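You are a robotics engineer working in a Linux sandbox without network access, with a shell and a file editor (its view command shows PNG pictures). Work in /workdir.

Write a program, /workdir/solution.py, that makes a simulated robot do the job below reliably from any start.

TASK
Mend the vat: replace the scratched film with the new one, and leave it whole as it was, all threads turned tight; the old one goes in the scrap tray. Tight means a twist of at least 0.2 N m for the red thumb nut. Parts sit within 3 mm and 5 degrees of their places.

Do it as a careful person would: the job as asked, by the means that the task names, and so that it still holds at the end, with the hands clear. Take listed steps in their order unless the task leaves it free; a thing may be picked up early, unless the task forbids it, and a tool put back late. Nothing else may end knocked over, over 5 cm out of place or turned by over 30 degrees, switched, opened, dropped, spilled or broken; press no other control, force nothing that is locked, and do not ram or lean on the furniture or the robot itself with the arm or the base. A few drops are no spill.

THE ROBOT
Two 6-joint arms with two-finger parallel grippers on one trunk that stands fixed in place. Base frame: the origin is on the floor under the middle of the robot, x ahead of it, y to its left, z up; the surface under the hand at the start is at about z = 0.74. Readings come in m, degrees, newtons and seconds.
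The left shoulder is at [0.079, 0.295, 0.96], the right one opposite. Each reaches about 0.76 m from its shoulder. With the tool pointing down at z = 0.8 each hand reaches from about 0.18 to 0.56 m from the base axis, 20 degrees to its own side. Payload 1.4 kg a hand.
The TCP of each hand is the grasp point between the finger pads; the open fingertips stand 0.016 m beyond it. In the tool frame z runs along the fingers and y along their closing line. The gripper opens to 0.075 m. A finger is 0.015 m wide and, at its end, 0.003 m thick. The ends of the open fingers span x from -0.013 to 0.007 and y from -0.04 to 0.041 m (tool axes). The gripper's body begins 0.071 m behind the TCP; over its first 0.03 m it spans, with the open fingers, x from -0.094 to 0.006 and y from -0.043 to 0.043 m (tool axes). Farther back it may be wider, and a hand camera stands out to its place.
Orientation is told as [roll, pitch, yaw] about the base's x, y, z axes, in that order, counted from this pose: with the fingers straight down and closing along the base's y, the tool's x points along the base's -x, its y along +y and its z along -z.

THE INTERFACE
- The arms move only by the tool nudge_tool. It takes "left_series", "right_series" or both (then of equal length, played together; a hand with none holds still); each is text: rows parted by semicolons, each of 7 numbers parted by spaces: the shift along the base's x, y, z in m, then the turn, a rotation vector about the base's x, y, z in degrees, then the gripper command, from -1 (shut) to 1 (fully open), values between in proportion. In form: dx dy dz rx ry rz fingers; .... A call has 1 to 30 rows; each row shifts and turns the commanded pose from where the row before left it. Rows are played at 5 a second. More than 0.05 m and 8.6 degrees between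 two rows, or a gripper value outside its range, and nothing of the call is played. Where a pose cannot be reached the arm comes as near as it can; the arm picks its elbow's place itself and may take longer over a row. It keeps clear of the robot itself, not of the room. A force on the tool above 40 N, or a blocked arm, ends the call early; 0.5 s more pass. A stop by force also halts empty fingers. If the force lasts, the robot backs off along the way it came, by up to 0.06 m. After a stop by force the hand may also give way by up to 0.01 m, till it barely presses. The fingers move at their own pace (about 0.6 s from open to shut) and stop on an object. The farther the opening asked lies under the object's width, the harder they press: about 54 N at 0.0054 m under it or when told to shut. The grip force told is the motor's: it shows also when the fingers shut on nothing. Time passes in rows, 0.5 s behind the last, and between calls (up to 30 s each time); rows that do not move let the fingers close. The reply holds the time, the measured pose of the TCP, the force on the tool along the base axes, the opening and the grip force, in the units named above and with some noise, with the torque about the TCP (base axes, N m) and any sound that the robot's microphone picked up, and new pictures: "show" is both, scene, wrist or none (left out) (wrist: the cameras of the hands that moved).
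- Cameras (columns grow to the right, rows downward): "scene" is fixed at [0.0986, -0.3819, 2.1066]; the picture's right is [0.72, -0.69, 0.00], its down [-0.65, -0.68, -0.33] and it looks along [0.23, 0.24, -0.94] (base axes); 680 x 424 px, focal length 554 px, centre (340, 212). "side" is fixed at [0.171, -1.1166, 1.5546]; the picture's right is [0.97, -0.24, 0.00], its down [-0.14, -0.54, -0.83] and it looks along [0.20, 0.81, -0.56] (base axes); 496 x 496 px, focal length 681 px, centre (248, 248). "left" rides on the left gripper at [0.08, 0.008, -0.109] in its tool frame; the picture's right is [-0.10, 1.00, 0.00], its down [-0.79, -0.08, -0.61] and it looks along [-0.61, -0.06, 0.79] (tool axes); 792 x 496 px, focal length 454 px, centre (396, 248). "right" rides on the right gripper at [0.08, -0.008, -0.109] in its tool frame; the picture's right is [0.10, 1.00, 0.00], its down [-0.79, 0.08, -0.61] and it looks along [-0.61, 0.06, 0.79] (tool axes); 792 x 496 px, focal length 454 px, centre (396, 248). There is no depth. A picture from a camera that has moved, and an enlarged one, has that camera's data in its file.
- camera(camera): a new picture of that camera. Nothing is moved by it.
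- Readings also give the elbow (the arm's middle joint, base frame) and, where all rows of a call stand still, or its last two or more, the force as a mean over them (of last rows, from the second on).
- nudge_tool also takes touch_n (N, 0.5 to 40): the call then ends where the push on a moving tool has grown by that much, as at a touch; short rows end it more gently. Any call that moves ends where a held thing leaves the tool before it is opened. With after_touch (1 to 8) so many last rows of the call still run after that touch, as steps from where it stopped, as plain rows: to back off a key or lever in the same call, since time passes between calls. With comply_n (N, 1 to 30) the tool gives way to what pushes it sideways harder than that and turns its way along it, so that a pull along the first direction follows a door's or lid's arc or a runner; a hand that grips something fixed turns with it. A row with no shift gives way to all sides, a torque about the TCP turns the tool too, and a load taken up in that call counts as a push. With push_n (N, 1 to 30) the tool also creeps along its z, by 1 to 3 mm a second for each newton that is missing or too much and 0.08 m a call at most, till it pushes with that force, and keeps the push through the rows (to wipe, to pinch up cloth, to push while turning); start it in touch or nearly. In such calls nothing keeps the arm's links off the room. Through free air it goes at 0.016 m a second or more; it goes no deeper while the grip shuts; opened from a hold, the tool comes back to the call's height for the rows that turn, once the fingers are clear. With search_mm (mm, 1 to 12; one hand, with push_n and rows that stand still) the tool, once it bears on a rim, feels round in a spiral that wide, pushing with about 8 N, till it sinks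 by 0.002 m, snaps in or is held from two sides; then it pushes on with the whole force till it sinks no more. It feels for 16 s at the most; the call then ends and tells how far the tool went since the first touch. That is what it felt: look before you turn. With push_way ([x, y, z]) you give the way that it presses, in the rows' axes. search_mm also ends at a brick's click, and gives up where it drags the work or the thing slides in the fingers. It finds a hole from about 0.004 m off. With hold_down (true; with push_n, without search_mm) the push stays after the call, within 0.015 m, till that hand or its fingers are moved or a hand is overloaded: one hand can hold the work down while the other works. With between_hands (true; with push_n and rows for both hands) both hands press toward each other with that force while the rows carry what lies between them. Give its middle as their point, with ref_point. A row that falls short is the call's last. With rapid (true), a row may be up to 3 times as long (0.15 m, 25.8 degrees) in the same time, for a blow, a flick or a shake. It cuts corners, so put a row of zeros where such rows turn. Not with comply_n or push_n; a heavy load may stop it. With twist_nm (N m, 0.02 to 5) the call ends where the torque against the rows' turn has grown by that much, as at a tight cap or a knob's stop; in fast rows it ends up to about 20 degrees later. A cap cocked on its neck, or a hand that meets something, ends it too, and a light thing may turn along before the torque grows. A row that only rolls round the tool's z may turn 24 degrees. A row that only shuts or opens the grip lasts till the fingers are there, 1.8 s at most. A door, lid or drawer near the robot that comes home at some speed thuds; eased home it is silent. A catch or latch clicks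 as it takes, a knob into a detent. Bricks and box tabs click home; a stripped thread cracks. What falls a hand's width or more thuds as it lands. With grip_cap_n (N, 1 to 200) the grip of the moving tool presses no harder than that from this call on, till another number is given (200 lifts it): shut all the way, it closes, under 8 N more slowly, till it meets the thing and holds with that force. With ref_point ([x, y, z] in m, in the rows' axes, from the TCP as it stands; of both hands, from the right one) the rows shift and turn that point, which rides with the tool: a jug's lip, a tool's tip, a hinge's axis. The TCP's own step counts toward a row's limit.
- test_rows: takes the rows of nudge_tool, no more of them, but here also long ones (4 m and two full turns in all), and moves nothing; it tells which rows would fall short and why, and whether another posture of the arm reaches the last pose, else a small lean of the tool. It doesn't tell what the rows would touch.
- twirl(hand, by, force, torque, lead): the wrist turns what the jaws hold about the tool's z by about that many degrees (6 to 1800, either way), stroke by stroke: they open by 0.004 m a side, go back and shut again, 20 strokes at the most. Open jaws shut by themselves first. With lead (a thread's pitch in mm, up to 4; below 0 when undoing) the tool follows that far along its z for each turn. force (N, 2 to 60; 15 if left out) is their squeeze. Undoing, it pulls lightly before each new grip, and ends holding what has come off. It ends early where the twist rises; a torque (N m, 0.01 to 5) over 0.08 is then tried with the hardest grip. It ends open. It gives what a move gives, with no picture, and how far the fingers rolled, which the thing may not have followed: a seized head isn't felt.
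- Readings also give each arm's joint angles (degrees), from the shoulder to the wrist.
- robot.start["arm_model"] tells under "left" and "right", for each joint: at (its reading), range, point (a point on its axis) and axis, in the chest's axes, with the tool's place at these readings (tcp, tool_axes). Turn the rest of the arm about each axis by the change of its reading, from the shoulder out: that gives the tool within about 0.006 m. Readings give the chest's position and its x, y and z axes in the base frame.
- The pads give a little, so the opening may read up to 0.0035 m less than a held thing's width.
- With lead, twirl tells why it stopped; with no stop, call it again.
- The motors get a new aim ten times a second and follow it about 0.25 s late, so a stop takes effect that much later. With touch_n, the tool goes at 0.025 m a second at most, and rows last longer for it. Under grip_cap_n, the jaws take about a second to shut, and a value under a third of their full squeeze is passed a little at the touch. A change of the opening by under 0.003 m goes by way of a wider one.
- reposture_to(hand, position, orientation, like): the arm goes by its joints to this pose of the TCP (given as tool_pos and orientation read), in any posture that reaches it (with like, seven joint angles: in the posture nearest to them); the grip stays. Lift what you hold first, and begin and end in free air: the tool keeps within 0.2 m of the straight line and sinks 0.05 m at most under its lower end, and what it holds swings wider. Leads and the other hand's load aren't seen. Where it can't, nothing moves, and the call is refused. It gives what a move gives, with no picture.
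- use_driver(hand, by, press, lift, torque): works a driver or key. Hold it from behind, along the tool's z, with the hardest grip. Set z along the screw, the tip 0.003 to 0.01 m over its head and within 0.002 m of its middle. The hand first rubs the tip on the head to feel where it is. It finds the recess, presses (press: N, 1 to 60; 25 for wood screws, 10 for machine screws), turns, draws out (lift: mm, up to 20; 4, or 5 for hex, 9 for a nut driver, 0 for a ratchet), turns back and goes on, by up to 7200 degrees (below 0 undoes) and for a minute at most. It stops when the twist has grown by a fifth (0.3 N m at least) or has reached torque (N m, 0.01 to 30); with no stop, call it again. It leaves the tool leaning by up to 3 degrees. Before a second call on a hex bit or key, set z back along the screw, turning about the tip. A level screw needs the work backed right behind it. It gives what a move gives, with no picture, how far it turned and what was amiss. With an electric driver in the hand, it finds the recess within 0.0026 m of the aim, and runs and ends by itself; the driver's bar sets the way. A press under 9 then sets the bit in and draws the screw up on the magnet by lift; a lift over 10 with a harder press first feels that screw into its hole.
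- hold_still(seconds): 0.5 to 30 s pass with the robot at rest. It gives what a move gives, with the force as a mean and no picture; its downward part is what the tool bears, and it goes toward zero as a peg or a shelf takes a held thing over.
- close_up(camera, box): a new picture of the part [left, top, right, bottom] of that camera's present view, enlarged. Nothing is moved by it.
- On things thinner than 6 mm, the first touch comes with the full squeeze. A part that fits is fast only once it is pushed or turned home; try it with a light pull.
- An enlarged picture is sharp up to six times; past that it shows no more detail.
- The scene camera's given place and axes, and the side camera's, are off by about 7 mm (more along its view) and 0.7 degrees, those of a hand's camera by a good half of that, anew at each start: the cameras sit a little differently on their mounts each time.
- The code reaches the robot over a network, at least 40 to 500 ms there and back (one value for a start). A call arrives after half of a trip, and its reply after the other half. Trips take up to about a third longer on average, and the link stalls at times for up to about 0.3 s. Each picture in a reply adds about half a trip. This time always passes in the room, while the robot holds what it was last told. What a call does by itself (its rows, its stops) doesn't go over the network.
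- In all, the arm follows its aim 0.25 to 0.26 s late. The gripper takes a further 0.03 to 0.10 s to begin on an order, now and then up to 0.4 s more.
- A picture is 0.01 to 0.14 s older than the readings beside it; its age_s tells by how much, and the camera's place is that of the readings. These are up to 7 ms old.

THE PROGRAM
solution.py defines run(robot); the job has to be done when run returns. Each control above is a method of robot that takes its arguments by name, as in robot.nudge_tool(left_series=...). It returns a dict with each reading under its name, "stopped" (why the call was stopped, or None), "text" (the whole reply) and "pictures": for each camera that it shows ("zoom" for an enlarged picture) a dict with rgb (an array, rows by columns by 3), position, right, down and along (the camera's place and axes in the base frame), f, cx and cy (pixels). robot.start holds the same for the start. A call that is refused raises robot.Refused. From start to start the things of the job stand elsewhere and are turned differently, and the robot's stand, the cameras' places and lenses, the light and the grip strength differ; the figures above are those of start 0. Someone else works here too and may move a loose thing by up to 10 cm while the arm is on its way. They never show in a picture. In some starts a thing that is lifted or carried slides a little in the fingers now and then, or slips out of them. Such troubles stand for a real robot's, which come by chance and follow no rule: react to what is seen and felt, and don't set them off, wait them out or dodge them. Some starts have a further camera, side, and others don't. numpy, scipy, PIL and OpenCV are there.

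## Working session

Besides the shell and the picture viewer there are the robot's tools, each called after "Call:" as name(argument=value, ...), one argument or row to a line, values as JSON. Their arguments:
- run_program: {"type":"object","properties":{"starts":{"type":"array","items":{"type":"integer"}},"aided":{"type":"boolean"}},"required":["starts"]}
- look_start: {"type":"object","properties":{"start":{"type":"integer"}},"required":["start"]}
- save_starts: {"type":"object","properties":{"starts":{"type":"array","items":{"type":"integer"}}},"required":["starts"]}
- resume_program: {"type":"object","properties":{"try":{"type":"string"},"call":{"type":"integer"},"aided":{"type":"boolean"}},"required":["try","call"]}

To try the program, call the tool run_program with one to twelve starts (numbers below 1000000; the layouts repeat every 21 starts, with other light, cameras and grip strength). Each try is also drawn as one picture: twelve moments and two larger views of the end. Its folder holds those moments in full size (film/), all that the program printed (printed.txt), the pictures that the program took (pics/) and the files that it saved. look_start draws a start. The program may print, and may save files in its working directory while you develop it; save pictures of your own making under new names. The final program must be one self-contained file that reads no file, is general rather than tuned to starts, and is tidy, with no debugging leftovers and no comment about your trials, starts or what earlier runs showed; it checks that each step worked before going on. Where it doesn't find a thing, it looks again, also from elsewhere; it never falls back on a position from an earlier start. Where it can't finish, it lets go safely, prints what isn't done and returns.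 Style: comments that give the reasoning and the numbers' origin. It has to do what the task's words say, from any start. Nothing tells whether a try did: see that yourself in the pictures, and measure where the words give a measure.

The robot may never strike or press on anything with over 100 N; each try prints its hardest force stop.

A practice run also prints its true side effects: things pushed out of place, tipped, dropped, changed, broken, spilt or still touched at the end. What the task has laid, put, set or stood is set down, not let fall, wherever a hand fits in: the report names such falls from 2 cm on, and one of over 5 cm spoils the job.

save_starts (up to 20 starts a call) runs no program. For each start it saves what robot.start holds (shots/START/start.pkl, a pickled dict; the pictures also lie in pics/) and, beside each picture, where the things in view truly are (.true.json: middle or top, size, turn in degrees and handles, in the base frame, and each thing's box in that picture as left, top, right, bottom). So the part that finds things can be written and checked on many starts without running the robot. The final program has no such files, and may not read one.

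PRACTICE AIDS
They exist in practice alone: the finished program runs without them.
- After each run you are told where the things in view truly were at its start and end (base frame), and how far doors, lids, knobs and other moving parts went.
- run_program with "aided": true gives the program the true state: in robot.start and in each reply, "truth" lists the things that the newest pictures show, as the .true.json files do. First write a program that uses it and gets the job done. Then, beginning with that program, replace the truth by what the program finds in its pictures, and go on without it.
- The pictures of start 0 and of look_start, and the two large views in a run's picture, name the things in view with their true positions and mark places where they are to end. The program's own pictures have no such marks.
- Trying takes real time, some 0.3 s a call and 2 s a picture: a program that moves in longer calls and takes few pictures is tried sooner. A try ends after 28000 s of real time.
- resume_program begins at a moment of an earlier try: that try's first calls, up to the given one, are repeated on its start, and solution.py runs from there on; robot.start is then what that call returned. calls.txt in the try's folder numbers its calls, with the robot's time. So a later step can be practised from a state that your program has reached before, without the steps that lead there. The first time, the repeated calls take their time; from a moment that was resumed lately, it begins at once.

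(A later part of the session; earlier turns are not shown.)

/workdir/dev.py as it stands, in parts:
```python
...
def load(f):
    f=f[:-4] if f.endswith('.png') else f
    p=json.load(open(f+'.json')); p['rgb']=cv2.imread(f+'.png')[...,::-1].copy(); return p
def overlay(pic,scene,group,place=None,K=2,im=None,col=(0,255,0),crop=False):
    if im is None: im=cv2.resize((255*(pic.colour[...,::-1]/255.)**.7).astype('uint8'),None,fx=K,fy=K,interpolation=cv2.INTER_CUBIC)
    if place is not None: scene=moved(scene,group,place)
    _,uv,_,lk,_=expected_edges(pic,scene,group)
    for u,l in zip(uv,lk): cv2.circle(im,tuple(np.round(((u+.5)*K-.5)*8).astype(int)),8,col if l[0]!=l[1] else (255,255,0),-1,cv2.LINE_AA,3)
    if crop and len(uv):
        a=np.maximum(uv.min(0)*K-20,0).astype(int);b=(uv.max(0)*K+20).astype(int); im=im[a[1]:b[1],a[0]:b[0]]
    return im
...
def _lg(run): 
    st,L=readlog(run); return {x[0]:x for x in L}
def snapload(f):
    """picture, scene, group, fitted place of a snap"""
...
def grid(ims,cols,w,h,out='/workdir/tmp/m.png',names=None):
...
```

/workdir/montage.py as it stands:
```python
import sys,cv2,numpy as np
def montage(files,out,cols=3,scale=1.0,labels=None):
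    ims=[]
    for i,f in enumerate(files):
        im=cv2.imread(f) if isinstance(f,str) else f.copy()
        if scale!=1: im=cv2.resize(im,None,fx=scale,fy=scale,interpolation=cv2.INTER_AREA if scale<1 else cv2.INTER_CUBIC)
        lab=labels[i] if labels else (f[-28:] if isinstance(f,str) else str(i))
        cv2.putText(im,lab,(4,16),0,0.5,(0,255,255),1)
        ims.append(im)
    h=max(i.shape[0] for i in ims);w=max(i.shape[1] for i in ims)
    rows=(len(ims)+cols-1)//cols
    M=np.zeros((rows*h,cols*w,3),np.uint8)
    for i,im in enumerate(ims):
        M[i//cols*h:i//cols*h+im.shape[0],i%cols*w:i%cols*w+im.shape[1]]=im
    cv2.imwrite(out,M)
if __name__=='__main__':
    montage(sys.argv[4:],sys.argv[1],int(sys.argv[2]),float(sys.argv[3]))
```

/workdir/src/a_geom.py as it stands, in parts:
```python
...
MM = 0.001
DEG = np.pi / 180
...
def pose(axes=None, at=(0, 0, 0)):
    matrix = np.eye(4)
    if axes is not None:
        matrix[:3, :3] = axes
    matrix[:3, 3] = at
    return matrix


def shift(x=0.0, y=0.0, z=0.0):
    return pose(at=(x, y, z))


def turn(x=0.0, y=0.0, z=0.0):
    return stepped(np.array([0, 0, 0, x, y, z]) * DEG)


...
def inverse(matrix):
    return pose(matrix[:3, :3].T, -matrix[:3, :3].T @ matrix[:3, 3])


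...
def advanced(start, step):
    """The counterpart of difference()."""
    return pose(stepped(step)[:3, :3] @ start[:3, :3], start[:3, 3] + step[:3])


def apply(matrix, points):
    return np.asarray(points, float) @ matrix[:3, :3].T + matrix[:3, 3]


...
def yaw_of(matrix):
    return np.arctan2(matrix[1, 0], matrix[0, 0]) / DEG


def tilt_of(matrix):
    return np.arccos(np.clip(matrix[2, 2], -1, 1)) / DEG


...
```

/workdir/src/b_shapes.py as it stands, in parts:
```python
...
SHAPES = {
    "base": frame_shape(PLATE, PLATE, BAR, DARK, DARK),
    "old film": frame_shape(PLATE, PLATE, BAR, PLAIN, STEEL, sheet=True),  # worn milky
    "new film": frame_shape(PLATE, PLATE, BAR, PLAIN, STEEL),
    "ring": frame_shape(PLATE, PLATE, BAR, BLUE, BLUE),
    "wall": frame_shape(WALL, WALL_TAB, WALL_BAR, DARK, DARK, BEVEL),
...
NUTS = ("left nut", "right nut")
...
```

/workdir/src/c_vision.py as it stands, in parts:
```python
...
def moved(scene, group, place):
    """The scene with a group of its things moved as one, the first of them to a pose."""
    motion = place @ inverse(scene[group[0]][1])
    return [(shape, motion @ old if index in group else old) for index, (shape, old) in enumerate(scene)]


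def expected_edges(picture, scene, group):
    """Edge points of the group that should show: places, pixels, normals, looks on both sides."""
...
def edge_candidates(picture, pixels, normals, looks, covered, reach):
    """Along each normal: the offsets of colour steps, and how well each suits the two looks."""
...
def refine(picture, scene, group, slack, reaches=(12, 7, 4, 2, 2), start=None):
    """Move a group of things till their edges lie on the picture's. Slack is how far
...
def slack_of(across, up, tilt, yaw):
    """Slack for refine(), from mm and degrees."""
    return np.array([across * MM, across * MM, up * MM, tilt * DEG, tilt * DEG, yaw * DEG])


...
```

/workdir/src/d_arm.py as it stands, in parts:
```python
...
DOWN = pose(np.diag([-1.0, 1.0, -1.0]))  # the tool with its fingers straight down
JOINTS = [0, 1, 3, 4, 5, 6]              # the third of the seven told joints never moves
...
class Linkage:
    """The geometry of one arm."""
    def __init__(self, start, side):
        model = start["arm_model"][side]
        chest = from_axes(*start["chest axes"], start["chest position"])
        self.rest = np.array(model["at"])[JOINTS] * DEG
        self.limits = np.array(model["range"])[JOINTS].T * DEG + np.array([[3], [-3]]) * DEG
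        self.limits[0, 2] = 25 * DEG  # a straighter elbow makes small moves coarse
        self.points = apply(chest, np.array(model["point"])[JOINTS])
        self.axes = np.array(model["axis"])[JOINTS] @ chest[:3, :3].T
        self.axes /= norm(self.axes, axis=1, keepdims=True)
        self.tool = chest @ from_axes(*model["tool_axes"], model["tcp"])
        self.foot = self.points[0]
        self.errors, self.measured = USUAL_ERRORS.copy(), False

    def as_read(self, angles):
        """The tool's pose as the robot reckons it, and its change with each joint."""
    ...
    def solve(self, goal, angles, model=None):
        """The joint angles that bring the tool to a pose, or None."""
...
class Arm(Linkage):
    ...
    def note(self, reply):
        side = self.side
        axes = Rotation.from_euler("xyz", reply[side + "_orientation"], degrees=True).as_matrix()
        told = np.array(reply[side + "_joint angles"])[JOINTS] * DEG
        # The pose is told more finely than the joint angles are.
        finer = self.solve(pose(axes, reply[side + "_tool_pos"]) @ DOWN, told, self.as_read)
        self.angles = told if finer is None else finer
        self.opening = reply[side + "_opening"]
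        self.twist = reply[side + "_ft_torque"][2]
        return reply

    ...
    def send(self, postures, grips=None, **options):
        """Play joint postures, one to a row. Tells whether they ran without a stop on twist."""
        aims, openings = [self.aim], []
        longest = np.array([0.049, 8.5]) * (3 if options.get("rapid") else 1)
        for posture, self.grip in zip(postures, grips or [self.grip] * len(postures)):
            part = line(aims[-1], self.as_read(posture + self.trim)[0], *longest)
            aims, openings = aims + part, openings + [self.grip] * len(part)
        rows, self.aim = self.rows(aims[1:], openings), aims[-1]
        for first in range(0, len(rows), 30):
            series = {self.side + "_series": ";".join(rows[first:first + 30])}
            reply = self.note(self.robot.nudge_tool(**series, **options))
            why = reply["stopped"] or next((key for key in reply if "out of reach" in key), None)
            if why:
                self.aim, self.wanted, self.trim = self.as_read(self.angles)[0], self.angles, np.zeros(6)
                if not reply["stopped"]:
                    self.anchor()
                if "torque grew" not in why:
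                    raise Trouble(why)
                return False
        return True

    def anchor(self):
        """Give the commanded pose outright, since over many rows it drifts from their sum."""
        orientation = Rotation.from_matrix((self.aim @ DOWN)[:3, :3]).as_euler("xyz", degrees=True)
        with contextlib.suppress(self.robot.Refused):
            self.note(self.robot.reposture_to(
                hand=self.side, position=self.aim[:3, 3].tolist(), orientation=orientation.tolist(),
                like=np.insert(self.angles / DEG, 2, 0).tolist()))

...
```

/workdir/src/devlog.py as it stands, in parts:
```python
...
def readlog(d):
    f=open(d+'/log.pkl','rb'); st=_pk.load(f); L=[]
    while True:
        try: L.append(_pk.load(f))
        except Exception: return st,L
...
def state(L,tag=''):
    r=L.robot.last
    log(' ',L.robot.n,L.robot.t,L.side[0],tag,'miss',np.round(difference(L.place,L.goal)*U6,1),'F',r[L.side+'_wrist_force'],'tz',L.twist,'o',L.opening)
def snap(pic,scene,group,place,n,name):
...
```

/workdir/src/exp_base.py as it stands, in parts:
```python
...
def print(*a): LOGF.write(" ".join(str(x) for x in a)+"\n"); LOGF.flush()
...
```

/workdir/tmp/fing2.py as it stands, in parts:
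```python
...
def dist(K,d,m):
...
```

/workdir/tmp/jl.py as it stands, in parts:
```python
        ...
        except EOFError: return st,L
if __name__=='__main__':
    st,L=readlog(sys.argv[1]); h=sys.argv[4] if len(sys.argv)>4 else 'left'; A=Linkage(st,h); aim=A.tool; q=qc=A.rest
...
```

View /workdir/tmp/m.png

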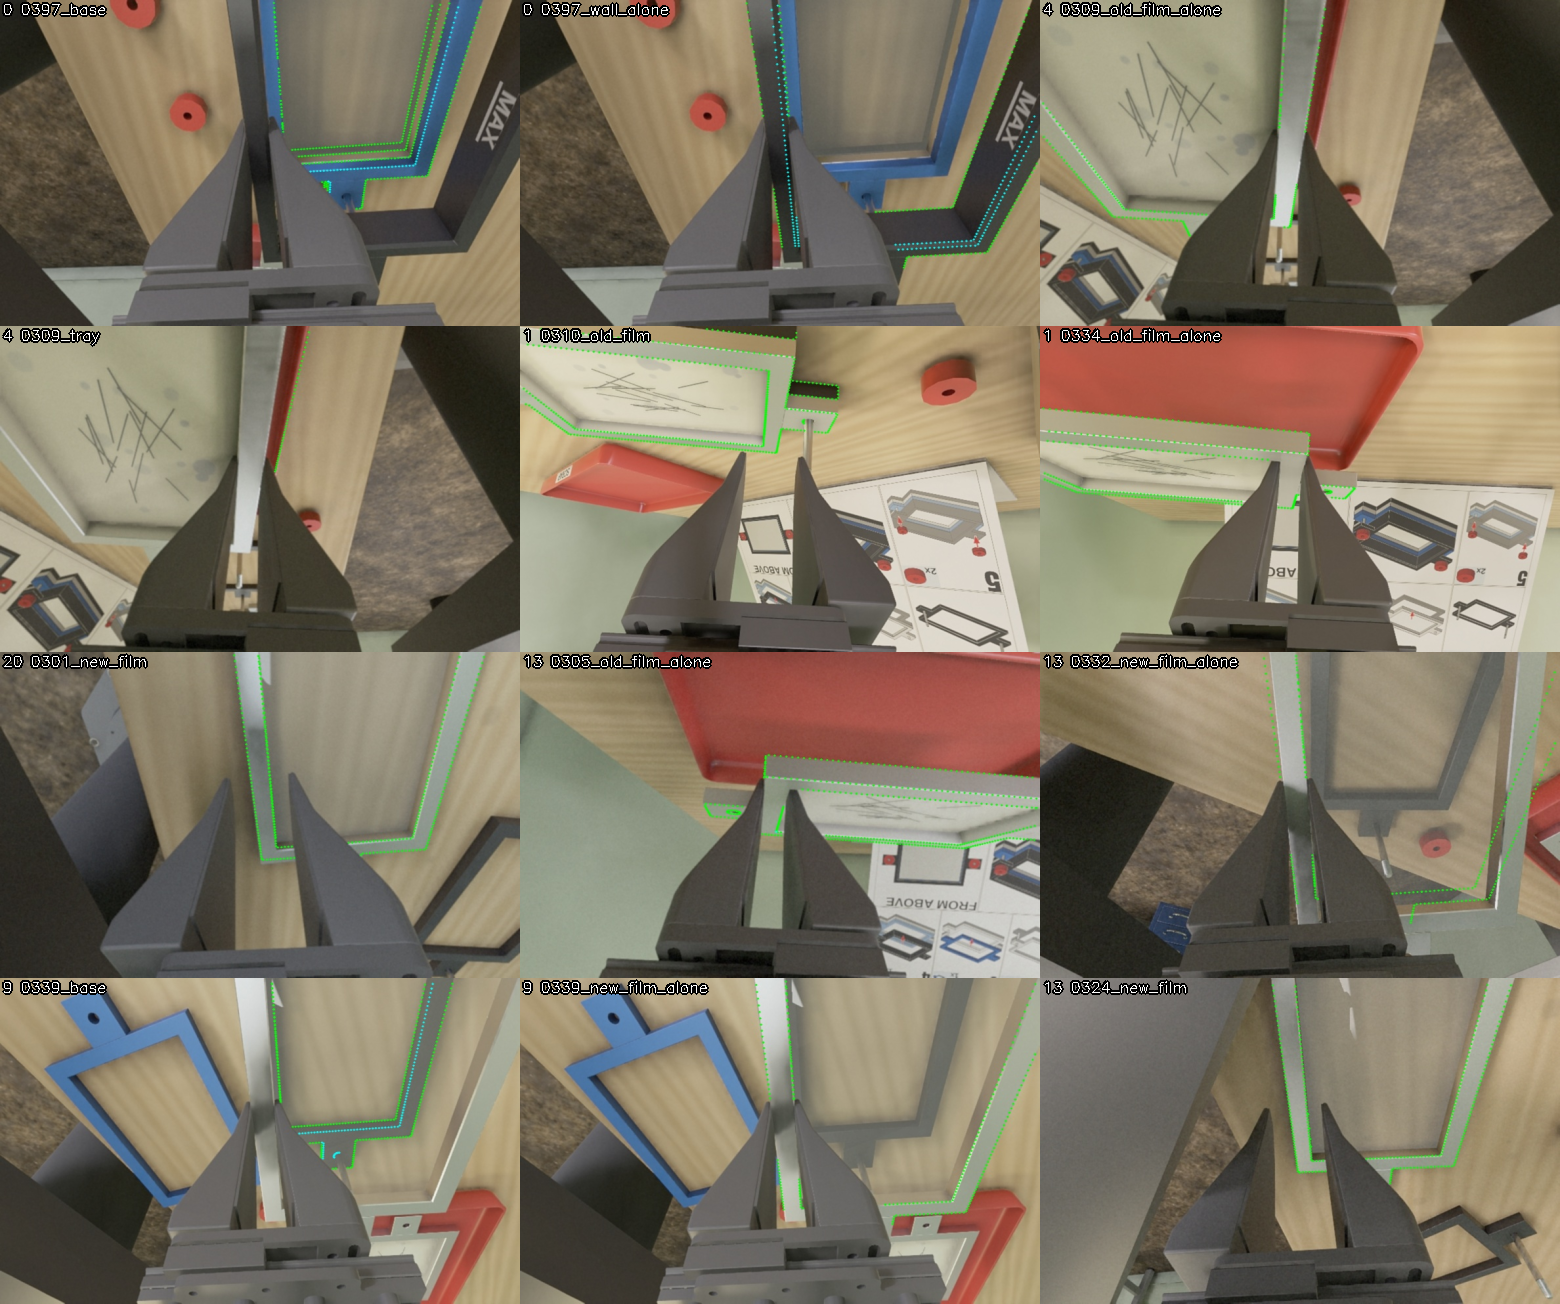

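```bash
cd /workdir; cat >> dev.py <<'E'
TN={'base':'vat bottom frame','new film':'new film','old film':'scratched film','ring':'sealing ring','wall':'vat wall'}
def tru(r,name):
    for x in r.get('truth',[]):
        if x['name']==TN[name] and 'centre' in x: return x
E
python3 - <<'E'
exec(open('/workdir/dev.py').read())
for st in (0,4,6,9,13,17):
    run=f'runs/019_start{st}'; L=_lg(run); k=0
    for f in sorted(glob.glob(run+'/snap/*_alone.pkl')):
        n=int(f.split('/snap/')[1][:4]); name=f.split('/snap/')[1][5:-10].replace('_',' ')
        fb=run+'/snap/%04d_base.pkl'%n
        if name in NUTS or not (os.path.exists(fb) or st==13): continue
        P=pickle.load(open(f,'rb'))[3]; t=tru(L[n][3],name); tb=tru(L[n][3],'base')
        if st==13: print(st,n,name,t,tilt_of(P)); continue
        B=pickle.load(open(fb,'rb'))[3]
        est=(inverse(B)@P@shift(z=SHAPES[name].height/2))[:3,3]; tr=(turn(z=-yaw_of(B))[:3,:3]@(np.array(t['centre'])-[*tb['centre'][:2],.74]))
        k+=1
        if k<8: print(st,n,name,'err',(est-tr)*1000,'tilt',round(tilt_of(P),1),t['tilt'],'basetilt',round(tilt_of(B),1))
# stiffness
for st in (0,4,9,17):
    run=f'runs/019_start{st}'; s0,LL=readlog(run); 
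    for side in ('left','right'):
        A=Linkage(s0,side); aim=A.tool.copy(); X=[];Y=[]
        for n,name,k,r in LL:
            if name=='reposture_to' and k['hand']==side: aim=pose(Rotation.from_euler('xyz',k['orientation'],degrees=True).as_matrix(),k['position'])@DOWN
            if name=='nudge_tool' and side+'_series' in k:
                for row in k[side+'_series'].split(';'):
                    v=np.array(row.split(),float); aim=advanced(aim,np.r_[v[:3],v[3:6]*DEG])
                T=pose(Rotation.from_euler('xyz',r[side+'_orientation'],degrees=True).as_matrix(),r[side+'_tool_pos'])@DOWN
                if r['stopped']: aim=T
                q=A.solve(T,np.array(r[side+'_joint angles'])[JOINTS]*DEG,A.as_read); qc=A.solve(aim,q,A.as_read)
                if qc is None: continue
                X.append(qc-q); Y.append(-A.as_read(q)[1].T@np.r_[r[side+'_wrist_force'],r[side+'_ft_torque']])
        X=np.array(X);Y=np.array(Y); print(st,side,len(X),np.array([np.polyfit(X[:,j],Y[:,j],1)[0] for j in range(6)]).round(1),np.array([np.corrcoef(X[:,j],Y[:,j])[0,1] for j in range(6)]))
E
```

```text
0 331 new film err [-1.88 -0.27  0.29] tilt 0.9 1 basetilt 0.3
0 368 ring err [-0.64  0.06  0.83] tilt 1.4 1 basetilt 0.2
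0 397 wall err [-3.09  1.56 -0.38] tilt 1.7 2 basetilt 0.9
0 410 wall err [-4.07  2.22  0.52] tilt 1.7 1 basetilt 1.9
0 426 wall err [-4.98  2.43  0.48] tilt 1.9 2 basetilt 2.4
0 438 wall err [-5.81  2.81 -0.27] tilt 2.5 2 basetilt 2.7
0 451 wall err [-6.1   3.05 -0.29] tilt 2.6 2 basetilt 2.8
4 337 new film err [ 3.26 -0.83  1.21] tilt 0.5 1 basetilt 1.0
4 349 new film err [ 3.04 -0.51  0.84] tilt 0.7 2 basetilt 0.5
4 357 new film err [2.3  0.05 1.32] tilt 0.2 1 basetilt 0.2
4 384 ring err [ 1.43  1.92 -0.28] tilt 1.1 1 basetilt 0.3
4 419 wall err [ 2.13  1.69 -0.64] tilt 1.5 2 basetilt 0.5
6 383 new film err [ 1.65  0.54 -1.43] tilt 1.0 1 basetilt 0.3
6 412 ring err [0.35 0.16 0.51] tilt 1.8 2 basetilt 0.3
6 443 wall err [0.41 2.97 0.1 ] tilt 1.1 2 basetilt 1.2
9 339 new film err [-0.65  2.52 -3.36] tilt 1.7 1 basetilt 0.6
9 348 new film err [-1.6   0.89 -2.21] tilt 4.1 4 basetilt 0.5
9 380 ring err [1.72 0.36 1.76] tilt 1.3 1 basetilt 0.8
9 396 ring err [1.14 0.41 2.5 ] tilt 1.0 1 basetilt 1.1
9 407 ring err [ 1.28 -0.67  1.52] tilt 1.1 1 basetilt 0.8
9 432 wall err [ 2.6 -0.4 -1.2] tilt 1.3 2 basetilt 0.5
13 268 wall {'name': 'vat wall', 'centre': [0.425, 0.464, 0.828], 'size': [0.236, 0.12, 0.028], 'yaw': -99.0, 'tilt': 2, 'foot_top_z': [0.811, 0.844]} 0.8148042693799757
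13 286 ring {'name': 'sealing ring', 'centre': [0.278, 0.511, 0.821], 'size': [0.236, 0.12, 0.01], 'yaw': -99.0, 'tilt': 1, 'foot_top_z': [0.815, 0.827]} 1.7179159225475227
13 305 old film {'name': 'scratched film', 'centre': [0.654, -0.113, 0.816], 'size': [0.236, 0.12, 0.01], 'yaw': -56.0, 'tilt': 2, 'foot_top_z': [0.808, 0.824]} 1.659999943936083
13 332 new film {'name': 'new film', 'centre': [0.432, 0.084, 0.825], 'size': [0.236, 0.12, 0.01], 'yaw': -102.0, 'tilt': 26, 'foot_top_z': [0.767, 0.883]} 6.766847388097116
17 328 new film err [-0.12 -0.86 -0.5 ] tilt 2.4 2 basetilt 0.3
17 363 ring err [ 1.06 -0.1   1.24] tilt 1.2 1 basetilt 0.8
17 394 wall err [-1.5   0.93 -1.37] tilt 2.1 2 basetilt 0.1
0 left 262 [ 8.  54.9 26.1  8.2  8.4  1.3] [0.06 0.62 0.26 0.1  0.59 0.05]
0 right 108 [-21.8  20.5  39.5   8.2   2.1   1.9] [-0.14  0.24  0.37  0.12  0.08  0.1 ]
4 left 170 [ 4.5 54.4 21.9  5.4  7.7  1.1] [0.04 0.65 0.27 0.09 0.49 0.05]
4 right 118 [16.5 26.6  5.6 15.4  8.4 -1.4] [ 0.12  0.36  0.07  0.26  0.3  -0.07]
9 left 241 [ 4.8 18.8 28.7  6.5  8.2  0.8] [0.05 0.25 0.35 0.12 0.32 0.04]
9 right 97 [26.  21.6 10.9 -3.6  5.3  1.2] [ 0.22  0.26  0.13 -0.05  0.17  0.07]
17 left 161 [-10.7  44.2  18.3  12.1   4.6   2.8] [-0.09  0.52  0.2   0.26  0.2   0.13]
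17 right 130 [32.9 49.2 35.8 15.1 11.   1. ] [0.26 0.54 0.37 0.27 0.42 0.05]
```

```bash
cd /workdir; cat > tmp/dist.py <<'E'
exec(open('/workdir/dev.py').read())
K=[0]
def pixels(self, points):
    local = apply(inverse(self.place), points); u=local[..., :2] / np.maximum(local[..., 2:], MM)
    return u*(1+K[0]*np.minimum((u**2).sum(-1,keepdims=True),1.5))*self.focal + self.centre
def resid(pic,sc,g,place):
    pts,px,nm,lk,cov=expected_edges(pic,moved(sc,g,place),g); off,s=edge_candidates(pic,px,nm,lk,cov,2)
    w=s*np.exp(-.5*(off/1.5)**2); b=w.argmax(1); i=np.arange(len(b)); return px,nm,lk,off[i,b],s[i,b],pts
if __name__=='__main__':
  for st in (0,4,9,17):
    D=[snapload(f) for f in sorted(glob.glob(f'runs/019_start{st}/snap/*.pkl')) if f.endswith('view.pkl') or f.endswith('ring.pkl')]
    D=D[:4]+D[-3:]
    out=[]
    for fs,k in ((1,0),(.98,0),(1.02,0),(1,-.02),(1,.02)):
        r=[]
        for pic,sc,g,fit in D:
            import copy; p=copy.copy(pic); p.focal=pic.focal*fs
            if k:
                G=np.dstack(np.meshgrid(np.arange(792),np.arange(496))).astype('float32'); u=(G-pic.centre)/pic.focal; M=(u*(1+k*(u**2).sum(-1,keepdims=True))*pic.focal+pic.centre).astype('float32')
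                p.colour=cv2.remap(pic.colour,M,None,cv2.INTER_CUBIC); p.looks=cv2.remap(pic.looks,M,None,cv2.INTER_LINEAR)
            F=refine(p,moved(sc,g,fit),g,slack_of(20,20,5,5),(7,4,2,2,2)); r.append(F.support)
        out.append(np.mean(r))
    print(st,np.round(out,3)*100,D[0][0].focal)
E
python3 tmp/dist.py; python3 - <<'E'
exec(open('/workdir/tmp/dist.py').read().split("if __name__")[0])
ims=[]
for f,box in (('runs/019_start0/snap/0397_base.pkl',(400,0,792,340)),('runs/019_start4/snap/0337_base.pkl',None),('runs/019_start20/snap/0301_new_film.pkl',(330,0,730,340))):
    pic,sc,g,fit=snapload(f); im=overlay(pic,sc,g,fit,K=2)
    if not box:
        pic,sc,g,fit=snapload('runs/019_start4/snap/0337_new_film_alone.pkl'); im=overlay(pic,sc,g,fit,K=2,im=im,col=(0,0,255)); box=(330,0,792,400)
    ims.append(im[box[1]*2:box[3]*2,box[0]*2:box[2]*2])
grid(ims,3,660,570)
E
```

```text
0 [90.2 88.1 87.6 87.5 89.5] 453.5
4 [85.2 82.3 83.1 83.5 82.5] 453.5
9 [89.3 87.4 87.3 87.4 87.9] 453.5
17 [83.1 80.7 81.3 82.  80.7] 453.5
```

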